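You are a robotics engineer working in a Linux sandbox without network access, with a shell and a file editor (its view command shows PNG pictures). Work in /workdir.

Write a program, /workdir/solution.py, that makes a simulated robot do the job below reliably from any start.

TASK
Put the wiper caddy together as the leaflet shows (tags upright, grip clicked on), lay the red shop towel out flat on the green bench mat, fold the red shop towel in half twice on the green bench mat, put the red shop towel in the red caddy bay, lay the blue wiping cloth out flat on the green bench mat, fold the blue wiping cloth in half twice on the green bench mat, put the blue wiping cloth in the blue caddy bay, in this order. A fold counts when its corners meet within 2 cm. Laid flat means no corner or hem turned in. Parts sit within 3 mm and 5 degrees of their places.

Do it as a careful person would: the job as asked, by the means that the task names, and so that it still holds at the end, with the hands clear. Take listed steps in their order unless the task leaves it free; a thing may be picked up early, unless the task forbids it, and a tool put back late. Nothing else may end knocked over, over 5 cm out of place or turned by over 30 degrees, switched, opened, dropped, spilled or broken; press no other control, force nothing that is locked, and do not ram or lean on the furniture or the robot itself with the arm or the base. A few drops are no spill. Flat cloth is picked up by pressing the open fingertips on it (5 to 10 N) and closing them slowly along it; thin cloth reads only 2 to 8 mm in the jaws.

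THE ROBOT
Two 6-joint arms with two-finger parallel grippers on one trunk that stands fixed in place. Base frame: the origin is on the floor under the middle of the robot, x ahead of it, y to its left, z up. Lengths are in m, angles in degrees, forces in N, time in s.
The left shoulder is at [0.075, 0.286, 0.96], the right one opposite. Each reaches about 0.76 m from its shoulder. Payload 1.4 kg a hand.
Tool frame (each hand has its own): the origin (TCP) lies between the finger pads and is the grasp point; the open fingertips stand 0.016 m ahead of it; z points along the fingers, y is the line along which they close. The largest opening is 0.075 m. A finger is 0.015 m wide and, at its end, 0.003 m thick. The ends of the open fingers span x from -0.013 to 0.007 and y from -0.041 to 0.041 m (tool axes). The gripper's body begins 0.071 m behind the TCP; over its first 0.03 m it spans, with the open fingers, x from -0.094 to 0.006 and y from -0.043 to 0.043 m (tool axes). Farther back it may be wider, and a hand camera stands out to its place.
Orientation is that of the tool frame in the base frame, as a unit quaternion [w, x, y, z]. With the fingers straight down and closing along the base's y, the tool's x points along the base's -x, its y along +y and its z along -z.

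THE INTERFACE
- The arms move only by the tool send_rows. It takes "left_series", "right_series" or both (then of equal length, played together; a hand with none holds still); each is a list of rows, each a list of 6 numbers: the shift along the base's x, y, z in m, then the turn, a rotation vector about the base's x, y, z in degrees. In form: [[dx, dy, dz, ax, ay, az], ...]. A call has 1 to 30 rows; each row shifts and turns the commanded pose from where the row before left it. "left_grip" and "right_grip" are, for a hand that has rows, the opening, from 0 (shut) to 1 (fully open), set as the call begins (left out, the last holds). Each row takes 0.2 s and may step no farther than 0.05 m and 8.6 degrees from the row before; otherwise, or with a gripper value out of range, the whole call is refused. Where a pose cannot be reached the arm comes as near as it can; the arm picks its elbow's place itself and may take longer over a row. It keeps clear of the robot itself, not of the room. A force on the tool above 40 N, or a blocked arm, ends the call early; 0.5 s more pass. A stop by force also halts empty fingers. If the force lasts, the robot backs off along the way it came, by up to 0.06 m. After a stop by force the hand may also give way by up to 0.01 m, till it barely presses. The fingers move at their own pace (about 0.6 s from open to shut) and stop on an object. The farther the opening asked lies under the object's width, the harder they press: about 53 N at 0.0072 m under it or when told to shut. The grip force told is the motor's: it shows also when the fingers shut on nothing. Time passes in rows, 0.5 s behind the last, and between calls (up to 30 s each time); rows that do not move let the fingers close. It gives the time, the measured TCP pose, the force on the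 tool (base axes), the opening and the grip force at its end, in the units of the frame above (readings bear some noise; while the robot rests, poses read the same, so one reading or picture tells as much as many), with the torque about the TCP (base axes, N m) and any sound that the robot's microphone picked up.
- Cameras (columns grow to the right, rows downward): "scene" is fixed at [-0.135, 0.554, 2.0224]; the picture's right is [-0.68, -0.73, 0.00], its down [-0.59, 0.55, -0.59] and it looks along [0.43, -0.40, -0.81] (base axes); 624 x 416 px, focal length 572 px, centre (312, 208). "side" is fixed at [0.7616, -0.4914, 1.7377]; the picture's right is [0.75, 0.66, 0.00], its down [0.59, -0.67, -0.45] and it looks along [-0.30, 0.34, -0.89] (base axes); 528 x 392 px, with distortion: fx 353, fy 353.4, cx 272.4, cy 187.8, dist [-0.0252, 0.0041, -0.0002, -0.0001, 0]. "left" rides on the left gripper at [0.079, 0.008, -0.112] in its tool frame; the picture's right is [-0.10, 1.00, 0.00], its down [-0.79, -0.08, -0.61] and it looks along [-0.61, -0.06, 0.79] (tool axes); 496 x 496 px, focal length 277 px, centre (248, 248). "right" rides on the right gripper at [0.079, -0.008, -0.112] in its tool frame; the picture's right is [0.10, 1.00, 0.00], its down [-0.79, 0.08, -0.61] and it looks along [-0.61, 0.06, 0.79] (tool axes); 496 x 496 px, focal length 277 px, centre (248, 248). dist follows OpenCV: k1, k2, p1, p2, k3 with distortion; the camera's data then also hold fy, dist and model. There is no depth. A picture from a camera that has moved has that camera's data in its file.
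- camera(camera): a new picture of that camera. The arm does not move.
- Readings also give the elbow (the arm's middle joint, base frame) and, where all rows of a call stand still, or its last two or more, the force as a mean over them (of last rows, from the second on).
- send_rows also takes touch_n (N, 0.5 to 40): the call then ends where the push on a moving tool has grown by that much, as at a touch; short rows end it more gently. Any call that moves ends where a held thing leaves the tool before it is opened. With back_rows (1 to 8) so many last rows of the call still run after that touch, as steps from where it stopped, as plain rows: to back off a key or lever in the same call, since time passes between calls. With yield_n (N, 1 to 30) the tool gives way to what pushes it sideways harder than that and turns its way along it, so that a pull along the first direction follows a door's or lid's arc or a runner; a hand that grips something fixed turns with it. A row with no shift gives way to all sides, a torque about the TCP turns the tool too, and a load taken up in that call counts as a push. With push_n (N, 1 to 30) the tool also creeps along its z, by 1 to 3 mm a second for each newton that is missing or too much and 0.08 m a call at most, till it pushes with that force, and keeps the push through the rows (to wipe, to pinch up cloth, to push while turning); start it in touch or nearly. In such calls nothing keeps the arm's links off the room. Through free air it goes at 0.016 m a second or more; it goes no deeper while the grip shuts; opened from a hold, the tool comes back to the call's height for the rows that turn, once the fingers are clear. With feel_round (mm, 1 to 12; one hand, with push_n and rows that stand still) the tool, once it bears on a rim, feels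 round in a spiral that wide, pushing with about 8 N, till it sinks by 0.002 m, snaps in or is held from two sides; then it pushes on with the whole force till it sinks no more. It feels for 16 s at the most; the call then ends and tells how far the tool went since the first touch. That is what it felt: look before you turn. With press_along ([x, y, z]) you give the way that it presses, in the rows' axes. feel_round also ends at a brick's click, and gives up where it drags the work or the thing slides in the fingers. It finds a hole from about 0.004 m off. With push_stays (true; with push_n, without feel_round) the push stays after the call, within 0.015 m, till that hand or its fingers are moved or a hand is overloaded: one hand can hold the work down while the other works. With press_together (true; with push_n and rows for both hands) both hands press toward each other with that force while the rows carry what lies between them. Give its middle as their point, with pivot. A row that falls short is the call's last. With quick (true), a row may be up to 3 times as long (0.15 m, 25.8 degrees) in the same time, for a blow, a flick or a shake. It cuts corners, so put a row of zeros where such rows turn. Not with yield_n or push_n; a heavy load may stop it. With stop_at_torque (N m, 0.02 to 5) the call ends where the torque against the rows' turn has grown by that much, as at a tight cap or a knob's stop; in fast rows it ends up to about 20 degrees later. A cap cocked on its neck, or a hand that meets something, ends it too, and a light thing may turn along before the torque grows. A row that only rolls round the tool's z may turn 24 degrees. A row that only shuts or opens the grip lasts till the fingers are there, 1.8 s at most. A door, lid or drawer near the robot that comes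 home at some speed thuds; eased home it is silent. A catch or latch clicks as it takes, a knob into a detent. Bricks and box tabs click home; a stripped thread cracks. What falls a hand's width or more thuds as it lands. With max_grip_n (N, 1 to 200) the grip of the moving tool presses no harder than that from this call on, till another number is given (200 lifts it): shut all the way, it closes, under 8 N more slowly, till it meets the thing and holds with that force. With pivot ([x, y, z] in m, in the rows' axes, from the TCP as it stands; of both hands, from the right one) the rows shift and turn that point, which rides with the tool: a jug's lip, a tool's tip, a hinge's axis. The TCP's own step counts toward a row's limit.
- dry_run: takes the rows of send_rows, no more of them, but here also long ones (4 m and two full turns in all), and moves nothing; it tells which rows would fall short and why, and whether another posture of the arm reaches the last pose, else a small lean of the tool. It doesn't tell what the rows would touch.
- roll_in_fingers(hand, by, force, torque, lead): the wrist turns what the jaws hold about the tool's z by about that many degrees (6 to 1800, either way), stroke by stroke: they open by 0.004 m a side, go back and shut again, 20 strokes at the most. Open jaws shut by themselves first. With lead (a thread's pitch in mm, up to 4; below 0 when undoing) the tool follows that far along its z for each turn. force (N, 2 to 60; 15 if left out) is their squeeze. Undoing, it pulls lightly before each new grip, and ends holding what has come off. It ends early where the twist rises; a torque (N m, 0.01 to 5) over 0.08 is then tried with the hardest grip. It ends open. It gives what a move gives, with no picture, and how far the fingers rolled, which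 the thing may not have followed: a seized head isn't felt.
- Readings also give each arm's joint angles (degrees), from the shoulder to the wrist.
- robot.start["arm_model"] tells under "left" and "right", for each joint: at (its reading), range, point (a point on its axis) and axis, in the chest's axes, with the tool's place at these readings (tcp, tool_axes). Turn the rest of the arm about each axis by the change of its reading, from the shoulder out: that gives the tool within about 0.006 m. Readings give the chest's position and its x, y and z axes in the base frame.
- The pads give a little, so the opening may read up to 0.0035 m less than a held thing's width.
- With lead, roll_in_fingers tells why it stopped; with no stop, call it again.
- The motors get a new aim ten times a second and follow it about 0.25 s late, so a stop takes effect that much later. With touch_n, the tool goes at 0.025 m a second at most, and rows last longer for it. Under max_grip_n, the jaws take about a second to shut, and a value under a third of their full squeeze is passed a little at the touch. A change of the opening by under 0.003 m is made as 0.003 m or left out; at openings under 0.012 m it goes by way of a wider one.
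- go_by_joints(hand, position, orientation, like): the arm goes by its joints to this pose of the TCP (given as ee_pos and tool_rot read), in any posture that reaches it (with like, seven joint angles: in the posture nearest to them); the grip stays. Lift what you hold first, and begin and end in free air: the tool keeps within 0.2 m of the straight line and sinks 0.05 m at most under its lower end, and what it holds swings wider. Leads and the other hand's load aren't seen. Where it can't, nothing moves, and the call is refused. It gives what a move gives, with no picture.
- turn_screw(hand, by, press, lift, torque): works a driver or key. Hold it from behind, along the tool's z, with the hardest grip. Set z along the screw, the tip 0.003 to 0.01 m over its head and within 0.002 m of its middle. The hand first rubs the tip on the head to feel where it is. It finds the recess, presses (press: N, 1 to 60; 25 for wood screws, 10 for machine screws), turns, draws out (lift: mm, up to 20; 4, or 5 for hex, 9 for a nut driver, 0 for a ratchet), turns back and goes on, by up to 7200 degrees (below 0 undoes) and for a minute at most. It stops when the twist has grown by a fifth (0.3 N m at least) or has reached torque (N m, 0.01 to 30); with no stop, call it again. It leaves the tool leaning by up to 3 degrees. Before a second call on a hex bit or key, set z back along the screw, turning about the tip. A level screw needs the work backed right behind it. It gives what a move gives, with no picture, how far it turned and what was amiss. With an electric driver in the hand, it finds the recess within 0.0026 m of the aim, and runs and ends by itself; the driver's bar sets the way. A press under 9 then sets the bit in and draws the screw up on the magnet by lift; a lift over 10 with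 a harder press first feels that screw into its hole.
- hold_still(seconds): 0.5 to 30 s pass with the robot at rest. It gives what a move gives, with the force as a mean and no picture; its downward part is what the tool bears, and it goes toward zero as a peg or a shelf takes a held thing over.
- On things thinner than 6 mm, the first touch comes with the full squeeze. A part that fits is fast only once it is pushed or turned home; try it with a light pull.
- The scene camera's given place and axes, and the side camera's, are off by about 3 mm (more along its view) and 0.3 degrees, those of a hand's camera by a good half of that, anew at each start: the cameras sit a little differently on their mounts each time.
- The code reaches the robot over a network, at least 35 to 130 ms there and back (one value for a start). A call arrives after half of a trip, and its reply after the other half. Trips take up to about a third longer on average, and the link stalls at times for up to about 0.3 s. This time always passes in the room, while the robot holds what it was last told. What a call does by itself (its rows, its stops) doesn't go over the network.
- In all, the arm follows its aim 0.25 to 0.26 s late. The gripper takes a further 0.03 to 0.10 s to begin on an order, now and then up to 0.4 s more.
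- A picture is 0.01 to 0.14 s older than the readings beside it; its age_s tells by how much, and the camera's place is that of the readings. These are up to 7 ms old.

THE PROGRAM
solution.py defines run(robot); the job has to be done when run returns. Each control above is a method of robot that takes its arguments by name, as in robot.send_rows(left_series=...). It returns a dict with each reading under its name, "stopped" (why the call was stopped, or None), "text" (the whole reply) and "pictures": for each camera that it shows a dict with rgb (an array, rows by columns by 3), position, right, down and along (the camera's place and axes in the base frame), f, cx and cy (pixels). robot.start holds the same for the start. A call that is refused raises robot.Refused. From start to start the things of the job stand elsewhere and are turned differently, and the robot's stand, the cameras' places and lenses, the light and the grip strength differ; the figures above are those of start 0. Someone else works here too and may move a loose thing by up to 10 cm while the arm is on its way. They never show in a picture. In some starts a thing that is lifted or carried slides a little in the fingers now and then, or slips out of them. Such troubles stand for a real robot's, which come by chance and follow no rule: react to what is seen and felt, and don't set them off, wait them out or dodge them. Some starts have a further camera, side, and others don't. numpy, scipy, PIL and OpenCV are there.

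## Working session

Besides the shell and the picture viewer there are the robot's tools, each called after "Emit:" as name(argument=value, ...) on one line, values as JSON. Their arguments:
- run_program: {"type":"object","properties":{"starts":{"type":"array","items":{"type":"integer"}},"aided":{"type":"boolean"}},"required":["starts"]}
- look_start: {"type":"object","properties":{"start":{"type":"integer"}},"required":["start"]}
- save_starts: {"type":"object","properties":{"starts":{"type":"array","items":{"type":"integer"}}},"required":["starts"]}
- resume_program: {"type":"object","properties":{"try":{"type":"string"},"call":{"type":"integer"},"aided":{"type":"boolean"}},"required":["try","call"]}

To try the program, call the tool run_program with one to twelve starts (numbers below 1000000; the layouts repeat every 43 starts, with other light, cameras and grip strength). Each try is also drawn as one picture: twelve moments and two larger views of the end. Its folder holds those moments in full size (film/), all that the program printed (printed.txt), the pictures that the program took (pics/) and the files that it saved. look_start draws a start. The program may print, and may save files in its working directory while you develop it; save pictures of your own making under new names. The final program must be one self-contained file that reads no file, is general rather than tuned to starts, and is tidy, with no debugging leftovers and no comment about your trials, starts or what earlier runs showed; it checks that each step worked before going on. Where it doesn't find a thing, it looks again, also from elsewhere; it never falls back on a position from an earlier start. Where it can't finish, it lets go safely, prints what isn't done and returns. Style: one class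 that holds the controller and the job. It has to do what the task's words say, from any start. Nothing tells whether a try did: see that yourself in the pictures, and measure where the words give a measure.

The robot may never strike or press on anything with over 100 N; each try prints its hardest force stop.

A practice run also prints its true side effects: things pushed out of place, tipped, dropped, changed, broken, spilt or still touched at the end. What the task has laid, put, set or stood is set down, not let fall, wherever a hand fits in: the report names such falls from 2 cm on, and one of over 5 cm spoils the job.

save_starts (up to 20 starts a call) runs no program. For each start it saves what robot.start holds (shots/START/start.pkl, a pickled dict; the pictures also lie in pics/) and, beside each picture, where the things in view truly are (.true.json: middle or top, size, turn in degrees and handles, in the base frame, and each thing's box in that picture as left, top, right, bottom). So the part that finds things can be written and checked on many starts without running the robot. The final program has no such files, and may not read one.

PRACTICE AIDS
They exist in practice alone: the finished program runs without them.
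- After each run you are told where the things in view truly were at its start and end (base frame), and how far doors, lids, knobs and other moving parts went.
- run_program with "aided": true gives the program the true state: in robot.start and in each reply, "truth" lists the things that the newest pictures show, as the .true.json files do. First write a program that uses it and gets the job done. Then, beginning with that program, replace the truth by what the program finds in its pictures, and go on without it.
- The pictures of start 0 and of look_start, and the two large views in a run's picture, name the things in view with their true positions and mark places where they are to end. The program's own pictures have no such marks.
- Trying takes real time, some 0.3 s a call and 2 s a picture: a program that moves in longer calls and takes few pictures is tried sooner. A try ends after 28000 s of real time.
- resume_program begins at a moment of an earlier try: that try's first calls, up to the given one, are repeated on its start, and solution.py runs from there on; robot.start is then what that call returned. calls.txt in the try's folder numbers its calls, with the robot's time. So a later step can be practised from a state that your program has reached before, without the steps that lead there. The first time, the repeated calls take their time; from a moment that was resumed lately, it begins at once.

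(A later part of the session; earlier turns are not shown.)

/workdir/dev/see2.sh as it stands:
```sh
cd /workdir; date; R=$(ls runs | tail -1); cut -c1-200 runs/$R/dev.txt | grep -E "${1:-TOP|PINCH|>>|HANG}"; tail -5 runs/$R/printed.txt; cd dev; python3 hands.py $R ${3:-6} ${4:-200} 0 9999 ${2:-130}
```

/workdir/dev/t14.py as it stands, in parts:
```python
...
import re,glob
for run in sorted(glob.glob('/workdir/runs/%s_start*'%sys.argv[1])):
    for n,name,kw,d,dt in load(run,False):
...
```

Emit:
run_program(starts=[0,1,2,3,8,16,17,18,21,25,27,28], aided=true)

```text
start 0: the program ran to its end; ended at 465 s after 244 calls; force stops 0; side effects: none; picture: runs/042_start0/film.png
truly, at the start (base frame, m): divider middle [0.343, -0.488, 0.788], turned -26.0 degrees; red tag middle [0.505, -0.484, 0.781], turned -14.0 degrees; blue tag middle [0.684, -0.457, 0.781], turned 1.0 degrees; carry grip middle [0.725, -0.234, 0.753], turned 82.0 degrees; red shop towel middle [0.385, 0.367, 0.757], its own corners [[0.421, 0.393, 0.741], [0.484, 0.347, 0.751], [0.322, 0.344, 0.741], [0.343, 0.448, 0.748]], 26% lying open; green bench mat top [0.425, 0.0, 0.742], turned -90.0 degrees; red caddy bay top [0.368, -0.305, 0.744], turned -90.0 degrees; blue wiping cloth middle [0.598, 0.36, 0.759], its own corners [[0.52, 0.364, 0.741], [0.518, 0.301, 0.741], [0.587, 0.279, 0.753], [0.63, 0.467, 0.741]], 23% lying open; blue caddy bay top [0.562, -0.305, 0.744], turned -90.0 degrees; divider stand middle [0.343, -0.488, 0.753], turned -26.0 degrees; first tag stand middle [0.505, -0.484, 0.753], turned -14.0 degrees; wiper caddy middle [0.465, -0.301, 0.765], turned -90.0 degrees
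truly, at the end (base frame, m): divider middle [0.343, -0.488, 0.788], turned -26.0 degrees; red tag middle [0.505, -0.484, 0.781], turned -14.0 degrees; blue tag middle [0.684, -0.457, 0.781], turned 1.0 degrees; carry grip middle [0.725, -0.234, 0.753], turned 82.0 degrees; red shop towel middle [0.398, 0.075, 0.748], its own corners [[0.328, 0.134, 0.744], [0.332, 0.144, 0.744], [0.341, 0.142, 0.75], [0.349, 0.119, 0.744]], 27% lying open; green bench mat top [0.425, 0.0, 0.742], turned -90.0 degrees; red caddy bay top [0.368, -0.305, 0.744], turned -90.0 degrees; blue wiping cloth middle [0.598, 0.36, 0.759], its own corners [[0.52, 0.364, 0.741], [0.518, 0.301, 0.741], [0.587, 0.279, 0.753], [0.63, 0.467, 0.741]], 23% lying open; blue caddy bay top [0.562, -0.305, 0.744], turned -90.0 degrees; wiper caddy middle [0.465, -0.301, 0.765], turned -90.0 degrees

start 1: the program ran to its end; ended at 299 s after 164 calls; force stops 0; side effects: none; picture: runs/042_start1/film.png
truly, at the start (base frame, m): divider middle [0.368, -0.459, 0.788], turned -1.0 degrees; red tag middle [0.524, -0.501, 0.781], turned 30.0 degrees; blue tag middle [0.659, -0.488, 0.781], turned -4.0 degrees; carry grip middle [0.763, -0.277, 0.753], turned 112.0 degrees; red shop towel middle [0.36, 0.344, 0.76], its own corners [[0.394, 0.365, 0.741], [0.454, 0.318, 0.752], [0.294, 0.315, 0.741], [0.316, 0.417, 0.741]], 24% lying open; green bench mat top [0.425, 0.0, 0.742], turned -90.0 degrees; red caddy bay top [0.368, -0.305, 0.744], turned -90.0 degrees; blue wiping cloth middle [0.564, 0.319, 0.759], its own corners [[0.501, 0.311, 0.741], [0.533, 0.231, 0.744], [0.567, 0.224, 0.75], [0.559, 0.442, 0.741]], 22% lying open; blue caddy bay top [0.562, -0.305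, 0.744], turned -90.0 degrees; divider stand middle [0.368, -0.459, 0.753], turned -1.0 degrees; first tag stand middle [0.524, -0.501, 0.753], turned 30.0 degrees; wiper caddy middle [0.465, -0.301, 0.765], turned -90.0 degrees
truly, at the end (base frame, m): divider middle [0.368, -0.459, 0.788], turned -1.0 degrees; red tag middle [0.524, -0.501, 0.781], turned 30.0 degrees; blue tag middle [0.659, -0.488, 0.781], turned -4.0 degrees; carry grip middle [0.763, -0.277, 0.753], turned 112.0 degrees; red shop towel middle [0.36, 0.344, 0.76], its own corners [[0.394, 0.365, 0.741], [0.454, 0.318, 0.752], [0.294, 0.315, 0.741], [0.316, 0.417, 0.741]], 24% lying open; green bench mat top [0.425, 0.0, 0.742], turned -90.0 degrees; red caddy bay top [0.368, -0.305, 0.744], turned -90.0 degrees; blue wiping cloth middle [0.411, 0.072, 0.748], its own corners [[0.352, 0.138, 0.748], [0.343, 0.12, 0.743], [0.34, 0.137, 0.743], [0.341, 0.137, 0.745]], 26% lying open; blue caddy bay top [0.562, -0.305, 0.744], turned -90.0 degrees; wiper caddy middle [0.465, -0.301, 0.765], turned -90.0 degrees

start 2: the program ran to its end; ended at 335 s after 177 calls; force stops 0; side effects: none; picture: runs/042_start2/film.png
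truly, at the start (base frame, m): divider middle [0.369, -0.472, 0.788], turned 8.0 degrees; red tag middle [0.52, -0.451, 0.781], turned -5.0 degrees; blue tag middle [0.63, -0.497, 0.781], turned -30.0 degrees; carry grip middle [0.631, -0.025, 0.753], turned 78.0 degrees; red shop towel middle [0.363, 0.287, 0.758], its own corners [[0.396, 0.308, 0.741], [0.455, 0.256, 0.748], [0.286, 0.293, 0.741], [0.32, 0.357, 0.741]], 25% lying open; green bench mat top [0.425, 0.0, 0.742], turned -90.0 degrees; red caddy bay top [0.368, -0.305, 0.744], turned -90.0 degrees; blue wiping cloth middle [0.584, 0.342, 0.76], its own corners [[0.513, 0.322, 0.741], [0.56, 0.25, 0.741], [0.622, 0.306, 0.78], [0.595, 0.464, 0.741]], 24% lying open; blue caddy bay top [0.562, -0.305, 0.744], turned -90.0 degrees; divider stand middle [0.369, -0.472, 0.753], turned 8.0 degrees; wiper caddy middle [0.465, -0.301, 0.765], turned -90.0 degrees; first tag stand middle [0.52, -0.451, 0.753], turned -5.0 degrees; second tag stand middle [0.63, -0.497, 0.753], turned -30.0 degrees
truly, at the end (base frame, m): divider middle [0.369, -0.472, 0.788], turned 8.0 degrees; red tag middle [0.52, -0.451, 0.781], turned -5.0 degrees; blue tag middle [0.63, -0.497, 0.781], turned -30.0 degrees; carry grip middle [0.631, -0.025, 0.753], turned 78.0 degrees; red shop towel middle [0.399, 0.072, 0.748], its own corners [[0.33, 0.123, 0.743], [0.338, 0.133, 0.76], [0.329, 0.137, 0.747], [0.327, 0.132, 0.743]], 26% lying open; green bench mat top [0.425, 0.0, 0.742], turned -90.0 degrees; red caddy bay top [0.368, -0.305, 0.744], turned -90.0 degrees; blue wiping cloth middle [0.584, 0.342, 0.76], its own corners [[0.513, 0.322, 0.741], [0.56, 0.25, 0.741], [0.622, 0.306, 0.78], [0.595, 0.464, 0.741]],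 24% lying open; blue caddy bay top [0.562, -0.305, 0.744], turned -90.0 degrees; wiper caddy middle [0.465, -0.301, 0.765], turned -90.0 degrees

start 3: the program ran to its end; ended at 350 s after 186 calls; force stops 0; side effects: none; picture: runs/042_start3/film.png
truly, at the start (base frame, m): divider middle [0.36, -0.461, 0.788], turned -4.0 degrees; red tag middle [0.521, -0.457, 0.781], turned -16.0 degrees; blue tag middle [0.749, -0.404, 0.781], turned 30.0 degrees; carry grip middle [0.669, -0.062, 0.753], turned 90.0 degrees; red shop towel middle [0.381, 0.362, 0.757], its own corners [[0.43, 0.372, 0.741], [0.438, 0.295, 0.744], [0.29, 0.392, 0.741], [0.349, 0.449, 0.745]], 25% lying open; green bench mat top [0.425, 0.0, 0.742], turned -90.0 degrees; red caddy bay top [0.368, -0.305, 0.744], turned -90.0 degrees; blue wiping cloth middle [0.616, 0.372, 0.757], its own corners [[0.545, 0.348, 0.741], [0.612, 0.284, 0.742], [0.605, 0.264, 0.768], [0.583, 0.48, 0.741]], 23% lying open; blue caddy bay top [0.562, -0.305, 0.744], turned -90.0 degrees; divider stand middle [0.36, -0.461, 0.753], turned -4.0 degrees; first tag stand middle [0.521, -0.457, 0.753], turned -16.0 degrees; wiper caddy middle [0.465, -0.301, 0.765], turned -90.0 degrees
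truly, at the end (base frame, m): divider middle [0.36, -0.461, 0.788], turned -4.0 degrees; red tag middle [0.521, -0.457, 0.781], turned -16.0 degrees; blue tag middle [0.749, -0.404, 0.781], turned 30.0 degrees; carry grip middle [0.669, -0.062, 0.753], turned 90.0 degrees; red shop towel middle [0.381, 0.362, 0.757], its own corners [[0.43, 0.372, 0.741], [0.438, 0.295, 0.744], [0.29, 0.392, 0.741], [0.349, 0.449, 0.745]], 25% lying open; green bench mat top [0.425, 0.0, 0.742], turned -90.0 degrees; red caddy bay top [0.368, -0.305, 0.744], turned -90.0 degrees; blue wiping cloth middle [0.391, 0.069, 0.75], its own corners [[0.318, 0.116, 0.743], [0.32, 0.126, 0.746], [0.323, 0.134, 0.743], [0.339, 0.13, 0.761]], 26% lying open; blue caddy bay top [0.562, -0.305, 0.744], turned -90.0 degrees; wiper caddy middle [0.465, -0.301, 0.765], turned -90.0 degrees

start 8: the program ran to its end; ended at 413 s after 214 calls; force stops 0; side effects: none; picture: runs/042_start8/film.png
truly, at the start (base frame, m): divider middle [0.316, -0.516, 0.788], turned 8.0 degrees; red tag middle [0.477, -0.509, 0.781], turned 0.0 degrees; blue tag middle [0.571, -0.541, 0.781], turned 6.0 degrees; carry grip middle [0.58, -0.158, 0.753], turned 60.0 degrees; red shop towel middle [0.347, 0.328, 0.757], its own corners [[0.381, 0.34, 0.742], [0.442, 0.296, 0.762], [0.252, 0.266, 0.741], [0.276, 0.393, 0.742]], 28% lying open; green bench mat top [0.375, -0.05, 0.742], turned -90.0 degrees; red caddy bay top [0.318, -0.355, 0.744], turned -90.0 degrees; blue wiping cloth middle [0.556, 0.261, 0.759], its own corners [[0.481, 0.242, 0.741], [0.541, 0.163, 0.741], [0.58, 0.223, 0.791], [0.52, 0.379, 0.741]], 25% lying open; blue caddy bay top [0.512, -0.355, 0.744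], turned -90.0 degrees; wiper caddy middle [0.415, -0.351, 0.765], turned -90.0 degrees; divider stand middle [0.316, -0.516, 0.753], turned 8.0 degrees; first tag stand middle [0.477, -0.509, 0.753], turned 0.0 degrees; second tag stand middle [0.571, -0.541, 0.753], turned 6.0 degrees
truly, at the end (base frame, m): divider middle [0.316, -0.516, 0.788], turned 8.0 degrees; red tag middle [0.477, -0.509, 0.781], turned 0.0 degrees; blue tag middle [0.571, -0.541, 0.781], turned 6.0 degrees; carry grip middle [0.581, -0.158, 0.753], turned 62.0 degrees; red shop towel middle [0.387, -0.046, 0.744], its own corners [[0.265, -0.195, 0.748], [0.533, -0.172, 0.746], [0.513, 0.1, 0.748], [0.254, 0.079, 0.743]], 98% lying open; green bench mat top [0.375, -0.05, 0.742], turned -90.0 degrees; red caddy bay top [0.318, -0.355, 0.744], turned -90.0 degrees; blue wiping cloth middle [0.556, 0.261, 0.759], its own corners [[0.481, 0.242, 0.741], [0.541, 0.163, 0.741], [0.58, 0.223, 0.791], [0.52, 0.379, 0.741]], 25% lying open; blue caddy bay top [0.512, -0.355, 0.744], turned -90.0 degrees; divider stand middle [0.316, -0.516, 0.753], turned 8.0 degrees; wiper caddy middle [0.415, -0.351, 0.765], turned -90.0 degrees; first tag stand middle [0.477, -0.509, 0.753], turned 0.0 degrees; leaflet middle [0.764, -0.022, 0.873], turned -81.0 degrees; second tag stand middle [0.571, -0.541, 0.753], turned 6.0 degrees

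start 16: the program ran to its end; ended at 401 s after 205 calls; force stops 0; side effects: none; picture: runs/042_start16/film.png
truly, at the start (base frame, m): divider middle [0.347, -0.5, 0.788], turned -6.0 degrees; red tag middle [0.522, -0.461, 0.781], turned -8.0 degrees; blue tag middle [0.747, -0.422, 0.781], turned -24.0 degrees; carry grip middle [0.632, -0.074, 0.753], turned -98.0 degrees; red shop towel middle [0.388, 0.307, 0.761], its own corners [[0.415, 0.32, 0.741], [0.474, 0.269, 0.751], [0.316, 0.315, 0.741], [0.346, 0.376, 0.742]], 25% lying open; green bench mat top [0.425, 0.0, 0.742], turned -90.0 degrees; red caddy bay top [0.368, -0.305, 0.744], turned -90.0 degrees; blue wiping cloth middle [0.578, 0.328, 0.762], its own corners [[0.511, 0.318, 0.741], [0.573, 0.254, 0.744], [0.602, 0.239, 0.741], [0.564, 0.438, 0.741]], 21% lying open; blue caddy bay top [0.562, -0.305, 0.744], turned -90.0 degrees; divider stand middle [0.347, -0.5, 0.753], turned -6.0 degrees; first tag stand middle [0.522, -0.461, 0.753], turned -8.0 degrees; wiper caddy middle [0.465, -0.301, 0.765], turned -90.0 degrees
truly, at the end (base frame, m): divider middle [0.347, -0.5, 0.788], turned -6.0 degrees; red tag middle [0.522, -0.461, 0.781], turned -8.0 degrees; blue tag middle [0.747, -0.422, 0.781], turned -24.0 degrees; carry grip middle [0.632, -0.074, 0.753], turned -98.0 degrees; red shop towel middle [0.427, 0.016, 0.745], its own corners [[0.558, 0.14, 0.743], [0.482, -0.11, 0.743], [0.281, -0.109, 0.746], [0.313, 0.167, 0.743]], 87% lying open; green bench mat top [0.425, 0.0, 0.742], turned -90.0 degrees; red caddy bay top [0.368, -0.305, 0.744], turned -90.0 degrees; blue wiping cloth middle [0.578, 0.328, 0.762], its own corners [[0.511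, 0.318, 0.741], [0.573, 0.254, 0.744], [0.602, 0.239, 0.741], [0.564, 0.438, 0.741]], 21% lying open; blue caddy bay top [0.562, -0.305, 0.744], turned -90.0 degrees; divider stand middle [0.347, -0.5, 0.753], turned -6.0 degrees; wiper caddy middle [0.465, -0.301, 0.765], turned -90.0 degrees; first tag stand middle [0.522, -0.461, 0.753], turned -8.0 degrees; leaflet middle [0.799, 0.082, 0.873], turned -95.0 degrees

start 17: the program ran to its end; ended at 403 s after 194 calls; force stops 0; side effects: none; picture: runs/042_start17/film.png
truly, at the start (base frame, m): divider middle [0.376, -0.501, 0.788], turned -17.0 degrees; red tag middle [0.531, -0.478, 0.781], turned 6.0 degrees; blue tag middle [0.7, -0.463, 0.781], turned 10.0 degrees; carry grip middle [0.645, -0.106, 0.753], turned -87.0 degrees; red shop towel middle [0.342, 0.254, 0.758], its own corners [[0.38, 0.272, 0.741], [0.436, 0.223, 0.749], [0.245, 0.226, 0.741], [0.275, 0.318, 0.744]], 26% lying open; green bench mat top [0.425, 0.0, 0.742], turned -90.0 degrees; red caddy bay top [0.368, -0.305, 0.744], turned -90.0 degrees; blue wiping cloth middle [0.619, 0.35, 0.759], its own corners [[0.548, 0.334, 0.741], [0.597, 0.254, 0.741], [0.64, 0.32, 0.79], [0.618, 0.489, 0.741]], 27% lying open; blue caddy bay top [0.562, -0.305, 0.744], turned -90.0 degrees; divider stand middle [0.376, -0.501, 0.753], turned -17.0 degrees; wiper caddy middle [0.465, -0.301, 0.765], turned -90.0 degrees; first tag stand middle [0.531, -0.478, 0.753], turned 6.0 degrees
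truly, at the end (base frame, m): divider middle [0.376, -0.501, 0.788], turned -17.0 degrees; red tag middle [0.531, -0.478, 0.781], turned 6.0 degrees; blue tag middle [0.7, -0.463, 0.781], turned 10.0 degrees; carry grip middle [0.645, -0.106, 0.753], turned -87.0 degrees; red shop towel middle [0.34, 0.255, 0.758], its own corners [[0.38, 0.272, 0.741], [0.436, 0.223, 0.748], [0.236, 0.232, 0.741], [0.275, 0.321, 0.744]], 27% lying open; green bench mat top [0.425, 0.0, 0.742], turned -90.0 degrees; red caddy bay top [0.368, -0.305, 0.744], turned -90.0 degrees; blue wiping cloth middle [0.41, -0.011, 0.746], its own corners [[0.528, -0.163, 0.743], [0.29, -0.102, 0.766], [0.337, 0.138, 0.745], [0.545, 0.11, 0.749]], 84% lying open; blue caddy bay top [0.562, -0.305, 0.744], turned -90.0 degrees; wiper caddy middle [0.465, -0.301, 0.765], turned -90.0 degrees

start 18: the program ran to its end; ended at 405 s after 186 calls; force stops 5, the hardest at 45 N; side effects: none; picture: runs/042_start18/film.png
truly, at the start (base frame, m): divider middle [0.362, -0.498, 0.788], turned -31.0 degrees; red tag middle [0.521, -0.488, 0.781], turned -33.0 degrees; blue tag middle [0.64, -0.473, 0.781], turned 18.0 degrees; carry grip middle [0.648, -0.059, 0.753], turned -90.0 degrees; red shop towel middle [0.395, 0.256, 0.758], its own corners [[0.43, 0.291, 0.741], [0.494, 0.235, 0.744], [0.296, 0.227, 0.741], [0.336, 0.323, 0.745]], 26% lying open; green bench mat top [0.425, 0.0, 0.742], turned -90.0 degrees; red caddy bay top [0.368, -0.305, 0.744], turned -90.0 degrees; blue wiping cloth middle [0.618, 0.336, 0.76], its own corners [[0.556, 0.306, 0.741], [0.622, 0.258, 0.741], [0.618, 0.234, 0.741], [0.581, 0.462, 0.741]], 27% lying open; blue caddy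 bay top [0.562, -0.305, 0.744], turned -90.0 degrees; divider stand middle [0.362, -0.498, 0.753], turned -31.0 degrees; first tag stand middle [0.521, -0.488, 0.753], turned -33.0 degrees; wiper caddy middle [0.465, -0.301, 0.765], turned -90.0 degrees; second tag stand middle [0.64, -0.473, 0.753], turned 18.0 degrees
truly, at the end (base frame, m): divider middle [0.362, -0.498, 0.788], turned -31.0 degrees; red tag middle [0.521, -0.488, 0.781], turned -33.0 degrees; blue tag middle [0.64, -0.473, 0.781], turned 18.0 degrees; carry grip middle [0.648, -0.059, 0.753], turned -90.0 degrees; red shop towel middle [0.391, 0.038, 0.756], its own corners [[0.446, -0.063, 0.743], [0.305, 0.037, 0.743], [0.323, 0.142, 0.746], [0.457, 0.131, 0.749]], 36% lying open; green bench mat top [0.425, 0.0, 0.742], turned -90.0 degrees; red caddy bay top [0.368, -0.305, 0.744], turned -90.0 degrees; blue wiping cloth middle [0.618, 0.336, 0.76], its own corners [[0.556, 0.306, 0.741], [0.622, 0.258, 0.741], [0.618, 0.234, 0.741], [0.581, 0.462, 0.741]], 27% lying open; blue caddy bay top [0.562, -0.305, 0.744], turned -90.0 degrees; wiper caddy middle [0.465, -0.301, 0.765], turned -90.0 degrees

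start 21: the program ran to its end; ended at 406 s after 235 calls; force stops 0; side effects: none; picture: runs/042_start21/film.png
truly, at the start (base frame, m): divider middle [0.361, -0.483, 0.788], turned 2.0 degrees; red tag middle [0.528, -0.46, 0.781], turned 3.0 degrees; blue tag middle [0.497, -0.539, 0.781], turned 24.0 degrees; carry grip middle [0.667, -0.129, 0.753], turned 82.0 degrees; red shop towel middle [0.335, 0.342, 0.76], its own corners [[0.377, 0.363, 0.741], [0.421, 0.295, 0.749], [0.246, 0.35, 0.741], [0.299, 0.415, 0.741]], 29% lying open; green bench mat top [0.425, 0.0, 0.742], turned -90.0 degrees; red caddy bay top [0.368, -0.305, 0.744], turned -90.0 degrees; blue wiping cloth middle [0.563, 0.36, 0.765], its own corners [[0.504, 0.358, 0.741], [0.537, 0.272, 0.748], [0.594, 0.306, 0.741], [0.555, 0.475, 0.741]], 19% lying open; blue caddy bay top [0.562, -0.305, 0.744], turned -90.0 degrees; divider stand middle [0.361, -0.483, 0.753], turned 2.0 degrees; second tag stand middle [0.497, -0.539, 0.753], turned 24.0 degrees; first tag stand middle [0.528, -0.46, 0.753], turned 3.0 degrees; wiper caddy middle [0.465, -0.301, 0.765], turned -90.0 degrees; return spring middle [0.435, -0.853, 0.746], turned -90.0 degrees; spacer sleeve middle [0.429, -0.94, 0.77], turned -90.0 degrees
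truly, at the end (base frame, m): divider middle [0.361, -0.483, 0.788], turned 2.0 degrees; red tag middle [0.528, -0.46, 0.781], turned 3.0 degrees; blue tag middle [0.497, -0.539, 0.781], turned 24.0 degrees; carry grip middle [0.667, -0.129, 0.753], turned 82.0 degrees; red shop towel middle [0.335, 0.342, 0.76], its own corners [[0.377, 0.363, 0.741], [0.421, 0.295, 0.749], [0.246, 0.35, 0.741], [0.299, 0.415, 0.741]], 29% lying open; green bench mat top [0.425, 0.0, 0.742], turned -90.0 degrees; red caddy bay top [0.368, -0.305, 0.744], turned -90.0 degrees; blue wiping cloth middle [0.403, 0.025, 0.744], its own corners [[0.527, 0.168, 0.743], [0.547, -0.101, 0.753], [0.277, -0.122, 0.743], [0.28, 0.148, 0.744]], 94% lying open; blue caddy bay top [0.562, -0.305, 0.744], turned -90.0 degrees; wiper caddy middle [0.465, -0.301, 0.765], turned -90.0 degrees

start 25: the program ran to its end; ended at 329 s after 170 calls; force stops 0; side effects: none; picture: runs/042_start25/film.png
truly, at the start (base frame, m): divider middle [0.299, -0.62, 0.788], turned -2.0 degrees; red tag middle [0.466, -0.648, 0.781], turned 16.0 degrees; blue tag middle [0.569, -0.656, 0.781], turned -9.0 degrees; carry grip middle [0.683, -0.477, 0.753], turned -32.0 degrees; red shop towel middle [0.307, 0.226, 0.758], its own corners [[0.351, 0.25, 0.741], [0.395, 0.189, 0.747], [0.206, 0.239, 0.741], [0.276, 0.302, 0.743]], 25% lying open; green bench mat top [0.375, -0.15, 0.742], turned -90.0 degrees; red caddy bay top [0.318, -0.455, 0.744], turned -90.0 degrees; blue wiping cloth middle [0.528, 0.186, 0.758], its own corners [[0.465, 0.168, 0.741], [0.54, 0.091, 0.742], [0.527, 0.085, 0.759], [0.496, 0.288, 0.741]], 23% lying open; blue caddy bay top [0.512, -0.455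, 0.744], turned -90.0 degrees; divider stand middle [0.299, -0.62, 0.753], turned -2.0 degrees; wiper caddy middle [0.415, -0.451, 0.765], turned -90.0 degrees; first tag stand middle [0.466, -0.648, 0.753], turned 16.0 degrees
truly, at the end (base frame, m): divider middle [0.299, -0.62, 0.788], turned -2.0 degrees; red tag middle [0.466, -0.648, 0.781], turned 16.0 degrees; blue tag middle [0.569, -0.656, 0.781], turned -9.0 degrees; carry grip middle [0.683, -0.477, 0.753], turned -32.0 degrees; red shop towel middle [0.307, 0.226, 0.758], its own corners [[0.351, 0.25, 0.741], [0.395, 0.189, 0.747], [0.206, 0.239, 0.741], [0.276, 0.302, 0.743]], 25% lying open; green bench mat top [0.375, -0.15, 0.742], turned -90.0 degrees; red caddy bay top [0.318, -0.455, 0.744], turned -90.0 degrees; blue wiping cloth middle [0.39, -0.075, 0.748], its own corners [[0.326, -0.02, 0.743], [0.326, -0.013, 0.745], [0.315, -0.012, 0.745], [0.33, -0.009, 0.753]], 26% lying open; blue caddy bay top [0.512, -0.455, 0.744], turned -90.0 degrees; wiper caddy middle [0.415, -0.451, 0.765], turned -90.0 degrees

start 27: the program ran to its end; ended at 406 s after 217 calls; force stops 0; side effects: none; picture: runs/042_start27/film.png
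truly, at the start (base frame, m): divider middle [0.371, -0.497, 0.788], turned -25.0 degrees; red tag middle [0.515, -0.464, 0.781], turned -2.0 degrees; blue tag middle [0.68, -0.476, 0.781], turned -14.0 degrees; carry grip middle [0.677, -0.101, 0.753], turned -100.0 degrees; red shop towel middle [0.338, 0.356, 0.758], its own corners [[0.393, 0.379, 0.741], [0.424, 0.295, 0.751], [0.246, 0.38, 0.741], [0.332, 0.419, 0.742]], 27% lying open; green bench mat top [0.425, 0.0, 0.742], turned -90.0 degrees; red caddy bay top [0.368, -0.305, 0.744], turned -90.0 degrees; blue wiping cloth middle [0.549, 0.264, 0.76], its own corners [[0.476, 0.243, 0.741], [0.535, 0.172, 0.741], [0.575, 0.201, 0.77], [0.541, 0.395, 0.741]], 25% lying open; blue caddy bay top [0.562, -0.305, 0.744], turned -90.0 degrees; divider stand middle [0.371, -0.497, 0.753], turned -25.0 degrees; first tag stand middle [0.515, -0.464, 0.753], turned -2.0 degrees; wiper caddy middle [0.465, -0.301, 0.765], turned -90.0 degrees
truly, at the end (base frame, m): divider middle [0.371, -0.497, 0.788], turned -25.0 degrees; red tag middle [0.515, -0.464, 0.781], turned -2.0 degrees; blue tag middle [0.68, -0.476, 0.781], turned -14.0 degrees; carry grip middle [0.677, -0.101, 0.753], turned -100.0 degrees; red shop towel middle [0.338, 0.356, 0.758], its own corners [[0.393, 0.379, 0.741], [0.424, 0.295, 0.751], [0.246, 0.38, 0.741], [0.332, 0.419, 0.742]], 27% lying open; green bench mat top [0.425, 0.0, 0.742], turned -90.0 degrees; red caddy bay top [0.368, -0.305, 0.744], turned -90.0 degrees; blue wiping cloth middle [0.432, 0.018, 0.747], its own corners [[0.321, -0.113, 0.744], [0.445, -0.11, 0.75], [0.425, 0.15, 0.751], [0.345, 0.159, 0.748]], 60% lying open; blue caddy bay top [0.562, -0.305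, 0.744], turned -90.0 degrees; wiper caddy middle [0.465, -0.301, 0.765], turned -90.0 degrees

start 28: the program ran to its end; ended at 414 s after 211 calls; force stops 0; side effects: none; picture: runs/042_start28/film.png
truly, at the start (base frame, m): divider middle [0.354, -0.472, 0.788], turned 20.0 degrees; red tag middle [0.53, -0.485, 0.781], turned 10.0 degrees; blue tag middle [0.641, -0.478, 0.781], turned 5.0 degrees; carry grip middle [0.646, -0.051, 0.753], turned 96.0 degrees; red shop towel middle [0.33, 0.334, 0.755], its own corners [[0.39, 0.343, 0.741], [0.423, 0.262, 0.75], [0.245, 0.337, 0.741], [0.293, 0.409, 0.741]], 33% lying open; green bench mat top [0.425, 0.0, 0.742], turned -90.0 degrees; red caddy bay top [0.368, -0.305, 0.744], turned -90.0 degrees; blue wiping cloth middle [0.542, 0.362, 0.757], its own corners [[0.471, 0.375, 0.741], [0.509, 0.274, 0.741], [0.483, 0.285, 0.785], [0.562, 0.489, 0.741]], 28% lying open; blue caddy bay top [0.562, -0.305, 0.744], turned -90.0 degrees; divider stand middle [0.354, -0.472, 0.753], turned 20.0 degrees; wiper caddy middle [0.465, -0.301, 0.765], turned -90.0 degrees; first tag stand middle [0.53, -0.485, 0.753], turned 10.0 degrees
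truly, at the end (base frame, m): divider middle [0.354, -0.472, 0.788], turned 20.0 degrees; red tag middle [0.53, -0.485, 0.781], turned 10.0 degrees; blue tag middle [0.641, -0.478, 0.781], turned 5.0 degrees; carry grip middle [0.646, -0.051, 0.753], turned 96.0 degrees; red shop towel middle [0.405, -0.003, 0.745], its own corners [[0.282, -0.135, 0.757], [0.532, -0.141, 0.743], [0.543, 0.125, 0.749], [0.269, 0.133, 0.743]], 93% lying open; green bench mat top [0.425, 0.0, 0.742], turned -90.0 degrees; red caddy bay top [0.368, -0.305, 0.744], turned -90.0 degrees; blue wiping cloth middle [0.542, 0.362, 0.757], its own corners [[0.471, 0.375, 0.741], [0.509, 0.274, 0.741], [0.483, 0.285, 0.785], [0.562, 0.489, 0.741]], 28% lying open; blue caddy bay top [0.562, -0.305, 0.744], turned -90.0 degrees; wiper caddy middle [0.465, -0.301, 0.765], turned -90.0 degrees
```

```bash
cd /workdir; cat > dev/acts.py <<'E'
"""acts.py run : one line per start with actions and results"""
import sys,glob,re
for d in sorted(glob.glob('/workdir/runs/%s_start*'%sys.argv[1]),key=lambda d:int(d.split('start')[1])):
    o=[]
    for l in open(d+'/dev.txt'):
        w=l.split()
        if l.startswith('TOP') and len(w)>4: o.append('%s/%s'%(w[1],w[4].lstrip('0')))
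        elif l.startswith('ACT'): o.append('['+' '.join(w[1:]).replace('0.0','').replace('1.0','').replace('stretch','S').replace('lay ','L')+']')
        elif 'STOP' in l: o.append('!'+w[1])
    print(d.split('start')[1]+':',''.join(o))
E
python3 dev/acts.py 042; cd dev; python3 tops.py 042 0.003 13 0 1 2 3 8 16 17 18 21 25 27 28
```

```text
0: 28/.2640/.27[L14 0 -]57/.6[L14 0 ]71/.81[S 2]78/.87[S 3]85/.91[L19 2 -]100/.97[S 1]108/.98[S 1]116/.98[L14 1 ]134/.9[S 3]142/.92[S 3]149/.95[L14 2 -]164/.85[S 2]171/.84[S 3]180/.91[L1 2 ]195/.98[S 3]203/1.0[fold1]215/.49[fold2]244/.27
1: 28/.2240/.37[L14 0 ]56/.46[L1 0 -]71/.63[L19 2 ]90/.91[S 0]97/.93[S 3]104/.93[L19 1 -]119/.92[S 1]127/.98[fold1]139/.5[fold2]164/.26
2: 28/.2542/.34[L19 0 -]57/.45[L14 0 ]!pinch!survey74/.95[L1 1 -]94/.95[S 1]104/.96[S 1]114/.96[L1 1 ]130/.96[S 1]140/1.0[fold1]152/.5[fold2]177/.26
3: 30/.2342/.27[L19 0 ]58/.28[L1 0 -]75/.44[L14 0 ]89/.48[L19 0 ]103/.73[L14 1 ]117/.81[S 0]125/.94[S 3]132/.92[L14 1 -]149/.98[fold1]161/.49[fold2]186/.26
8: 30/.2842/.29[L14 0 ]59/.77[S 1][L1 0 -]75/.95[S 0]!hover!press!stroke86/.95[S 0]!hover!press96/.96[L14 1 ]112/.95[S 2]121/.97[S 1]129/.99[L19 0 ]144/.98[S 0]154/.98[S 1]164/.98[L19 0 -]179/.97[S 1]189/.99[S 1]199/.99[L1 0 ]214/.98
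16: 28/.2540/.22[L1 0 -]53/.39[L19 0 ]70/.68[L14 0 -]86/.91[S 1]96/.9[S 0]106/.9[L1 2 ]123/.92[S 3]132/.94[S 3]141/.93[L1 2 -]158/.96[S 3]167/.97[S 3]176/.95[L14 2 ]195/.85[S 3]205/.87
17: 30/.2742/.32[L1 0 -]57/.45[L14 0 ]71/.88[S 0]78/.86[L14 1 -]93/.89[S 1]101/.9[S 0]108/.89[L1 0 ]125/.92[S 1]133/.97[L19 2 ]148/.92[L19 2 -]163/.94[L14 0 ]180/.92[L14 1 -]194/.84
18: 28/.2640/.33[L19 0 -]54/.41[L14 0 ]68/.61[L19 1 -]!follow83/.57[L19 0 ]!pinch93/.59[L14 0 -]!follow106/.62[L19 0 ]!follow!follow!follow124/.49[L14 0 -]137/.5[L19 0 ]!follow!follow153/.34[L19 0 -]!follow172/.41[L19 0 ]!follow!follow!follow186/.36
21: 30/.1942/.22[L19 0 -]58/.37[L19 0 ]73/.78[S 2]80/.96[S 3]87/.99[fold1]99/.49[fold2]162/.43[L19 0 -]180/.49[L19 0 ]197/.68[L19 2 -]220/.93[S 1]228/.94[S 1]235/.94
25: 30/.2342/.25[L14 0 -]61/.55[L19 0 ]75/.84[S 2][L1 0 -]91/.86[L1 2 ]109/.96[S 0]119/.99[S 3]129/1.0[fold1]145/.51[fold2]170/.26
27: 30/.2542/.38[L19 0 -]56/.37[L19 0 -]75/.36[L1 0 ]89/.63[L19 2 -]105/.94[S 3]113/.99[fold1]125/.52[fold2]144/.47[fold2]174/.44[L1 0 ]187/.53[L14 0 -]204/.52[L14 0 ]217/.6
28: 32/.3344/.25[L14 0 ]61/.41[L1 0 -]74/.54[L1 0 ]87/.82[L19 2 -]103/.88[L14 0 ]117/.91[S 1]125/.94[S 2]133/.94[L19 2 -]152/.93[S 2]160/.94[S 2]168/.94[L19 2 ]183/.92[S 1]191/.95[S 3]198/.98[L1 0 -]211/.93
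```

View /workdir/v/a.png

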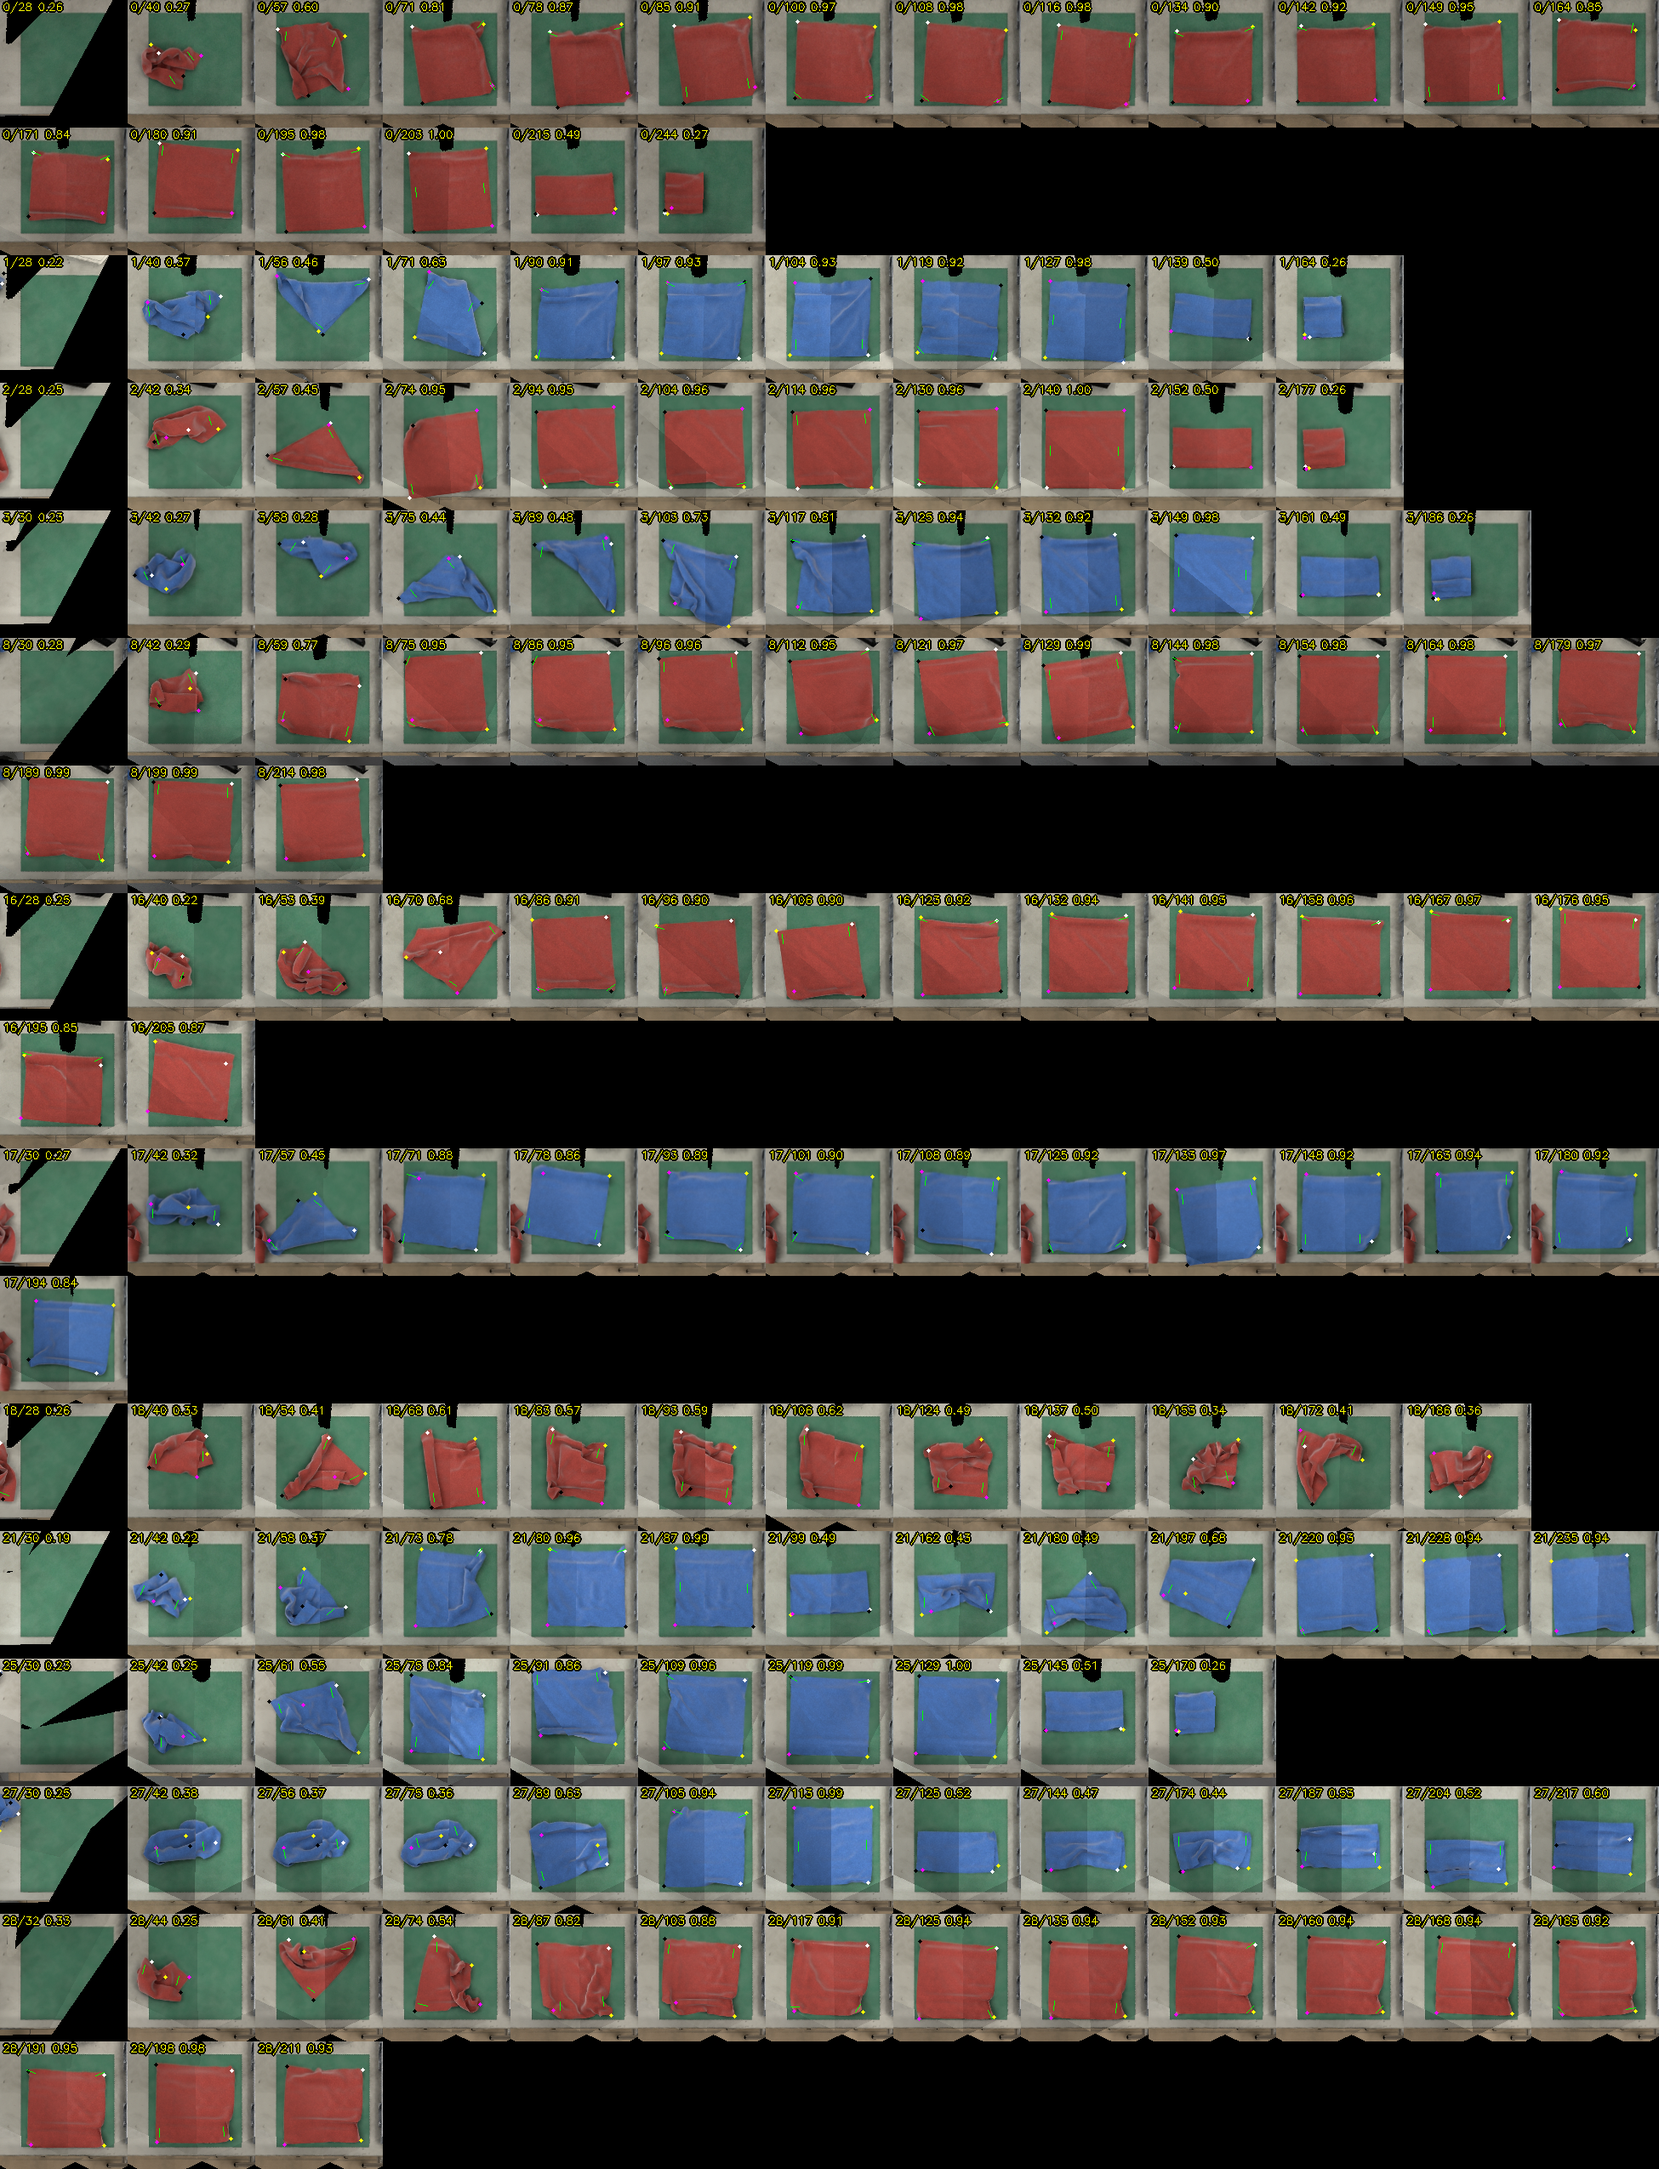

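```bash
cd /workdir/runs; sed -n '/TOP 68/,/TOP 106/p' 042_start18/dev.txt | grep -vE "MARK|look|survey" | cut -c1-330 | head -24; grep -h STOP 042_start18/dev.txt | sed 's/.*STOP//' | cut -c1-110 | sort | uniq -c; grep -h STOP 042_start{2,8}/dev.txt | sed 's/|.*STOP//' | cut -c1-200
```

```text
TOP 68 red 0.0450 0.61 [[9, 2, 0, -1], [8, 90, 49, 86], [5, 4, 10, 18]] t=129
HANG top [[84, -88, 3], [104, 80, 3], [-159, 64, 12], [-142, -119, 3]] [169. 184. 228. 264. 287. 316.]
ACT lay 0.019 1 -1.0
69 pinch 15r 4s t=133 | l [-122.6, 61.1, 35.6] e[2.4, -0.4, 2.1] F[-1.6, 0.5, 0.6] op 36.0/0 | r [-105.5, -104.1, 32.2] e[-0.2, 1.2, -1.0] F[-0.3, -0.7, 1.3] op 36.0/0 {'max_grip_n': 200} 
70 press 7r 6s t=135 | l [-121.3, 58.4, 26.3] e[19.6, -18.3, 20.9] F[0.5, 1.5, 11.4] op 35.8/0 | r [-106.3, -106.0, 21.7] e[12.7, 15.3, 13.2] F[0.4, -0.4, 9.3] op 35.8/0  
71 pinch 1r 23s t=141 | l [-126.3, 58.1, 25.9] e[14.6, -18.6, 20.5] F[0.2, 1.5, 13.0] op 4.7/34 | r [-107.4, -106.2, 21.3] e[11.5, 15.2, 12.8] F[-0.3, 0.5, 8.2] op 2.9/6  
72 pinch 3r 6s t=142 | l [-126.1, 60.0, 49.7] e[-0.5, -1.0, -1.7] F[-0.1, -0.4, -0.5] op 2.3/23 | r [-106.3, -105.3, 48.8] e[-1.4, 0.4, -2.6] F[0.9, 0.9, -0.4] op 2.0/53  
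73 follow 9r 9s t=145 | l [51.1, 86.2, 297.2] e[-7.8, -6.3, -8.2] F[-1.9, -1.1, -5.0] op 2.3/22 | r [40.8, -74.6, 244.0] e[-17.5, -2.0, -61.2] F[-4.1, -3.1, -19.3] op 2.0/52  
74 follow 4r 5s t=146 | l [58.8, 92.0, 300.5] e[-8.2, -12.8, -13.3] F[-2.9, -2.8, -5.6] op 2.3/22 | r [50.0, -74.7, 251.5] e[-25.3, 8.7, -114.9] F[-4.8, -0.4, -27.4] op 2.0/52  
75 follow 2r 3s t=147 | l [58.7, 101.2, 298.5] e[-8.3, -16.1, -15.2] F[-1.6, -3.5, -5.2] op 2.3/22 | r [49.9, -80.4, 253.0] e[-25.9, 16.4, -113.3] F[-3.4, 2.1, -31.1] op 2.0/52  
PINCH width 0.178 [0.0023, 0.002] -1.0 {'left': np.float64(-90.01075211937231), 'right': np.float64(89.98924788044769)}
76 follow 15r 12s t=151 | l [-59.0, 89.3, 273.6] e[20.6, -20.9, -20.6] F[1.6, -2.0, -2.1] op 2.3/22 | r [-17.6, -62.7, 225.7] e[51.9, 25.4, -120.5] F[0.7, 0.6, -3.5] op 2.0/52  STOP stopped in row 15 (right hand): the force on the tool passed its limit at 40 N (the readings are from after the stop); the commanded pose is now the
    >> ['stopped in row 15 (right hand): the force on the tool passed its limit at 40 N (the readings are from after the stop); the commanded pose is now the measured one']
77 follow 18r 14s t=156 | l [-64.9, 109.8, 62.5] e[-3.1, 1.4, 6.5] F[3.0, -2.5, -0.3] op 2.3/22 | r [-59.2, -80.3, 127.8] e[-7.1, 5.7, 20.6] F[0.4, 1.2, -0.9] op 2.0/52  
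78 follow 20r 17s t=160 | l [-66.4, 121.0, 29.8] e[-7.7, 3.0, 25.9] F[-5.7, 2.4, 15.4] op 2.3/22 | r [-54.8, -83.7, 26.7] e[-2.3, 9.1, 37.1] F[-1.7, 0.9, 7.8] op 2.0/52  
79 follow 10r 9s t=163 | l [-93.2, 116.0, 27.9] e[38.2, -7.2, 24.0] F[5.0, 0.4, 3.9] op 59.2/0 | r [-104.8, -88.5, 25.3] e[18.0, 9.7, 34.4] F[2.7, -0.2, 4.2] op 59.2/0  
80 follow 6r 4s t=165 | l [-102.9, 125.3, 115.9] e[-9.3, 9.9, 8.0] F[-0.9, -0.4, -1.0] op 59.8/0 | r [-115.7, -92.4, 125.7] e[-10.8, -4.0, 20.6] F[-1.6, -1.9, -1.1] op 59.6/0  
TOP 83 red 0.0422 0.57 [[224, 201, 183, 215], [6, 0, 7, 0], 23] t=167
HANG top [[58, -98, 21], [116, 89, 14], [-106, 59, 9], [-146, -85, 3]] [150. 196. 205. 224. 227. 315.]
ACT lay 0.019 0 1.0
84 pinch 16r 5s t=173 | l [75.5, 105.9, 47.6] e[-7.3, 9.7, 14.0] F[-0.5, 0.5, 0.1] op 36.0/0 | r [31.3, -79.3, 37.0] e[1.7, -0.6, 3.7] F[-0.6, -0.1, 0.1] op 36.0/0 {'max_grip_n': 200} 
85 press 10r 8s t=176 | l [81.8, 102.0, 25.4] e[5.4, 4.9, 43.4] F[-3.6, 1.8, 11.6] op 35.8/0 | r [29.9, -78.6, 20.9] e[20.8, 12.1, 26.2] F[0.6, -1.5, 10.7] op 35.8/0  
86 pinch 1r 16s t=182 | l [89.6, 98.6, 25.4] e[13.3, 1.4, 43.5] F[0.2, 0.8, 10.4] op 2.5/17 | r [28.3, -77.9, 20.9] e[19.0, 13.0, 26.2] F[-1.2, -0.5, 8.3] op 0.9/1  
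87 pinch 4r 5s t=184 | l [74.3, 104.3, 57.0] e[-8.0, 9.1, 5.5] F[0.4, -0.5, -0.4] op 2.5/17 | r [29.1, -78.4, 48.3] e[-0.3, -0.2, -3.2] F[-0.1, 0.0, 0.7] op 0.7/0  STOP stopped in row 4 (right hand): the held thing left the tool; the commanded pose is now the measured one
      1  stopped in row 11 (left hand): the held thing left the tool; the commanded pose is now the measured one
      1  stopped in row 15 (right hand): the force on the tool passed its limit at 40 N (the readings are from after t
      1  stopped in row 4 (right hand): the arm was blocked; the commanded pose is now the measured one
      1  stopped in row 4 (right hand): the force on the tool passed its limit at 45 N (the readings are from after th
      2  stopped in row 4 (right hand): the held thing left the tool; the commanded pose is now the measured one
      1  stopped in row 5 (right hand): the held thing left the tool; the commanded pose is now the measured one
      1  stopped in row 6 (right hand): the arm was blocked; the commanded pose is now the measured one
      1  stopped in row 6 (right hand): the force on the tool passed its limit at 42 N (the readings are from after th
      1  stopped in row 6 (right hand): the force on the tool passed its limit at 43 N (the readings are from after th
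      1  stopped in row 7 (right hand): the force on the tool passed its limit at 40 N (the readings are from after th
      1  stopped in row 8 (right hand): the held thing left the tool; the commanded pose is now the measured one
61 pinch 1r 5s t=114  stopped in row 1 (left hand): the held thing left the tool; the commanded pose is now the measured one
72 survey 10r 3s t=141  None
77 hover 37r 7s t=148  None
78 press 22r 3s t=151  None
79 stroke 7r 1s t=152  None
88 hover 36r 7s t=170  None
89 press 21r 3s t=174  None
```

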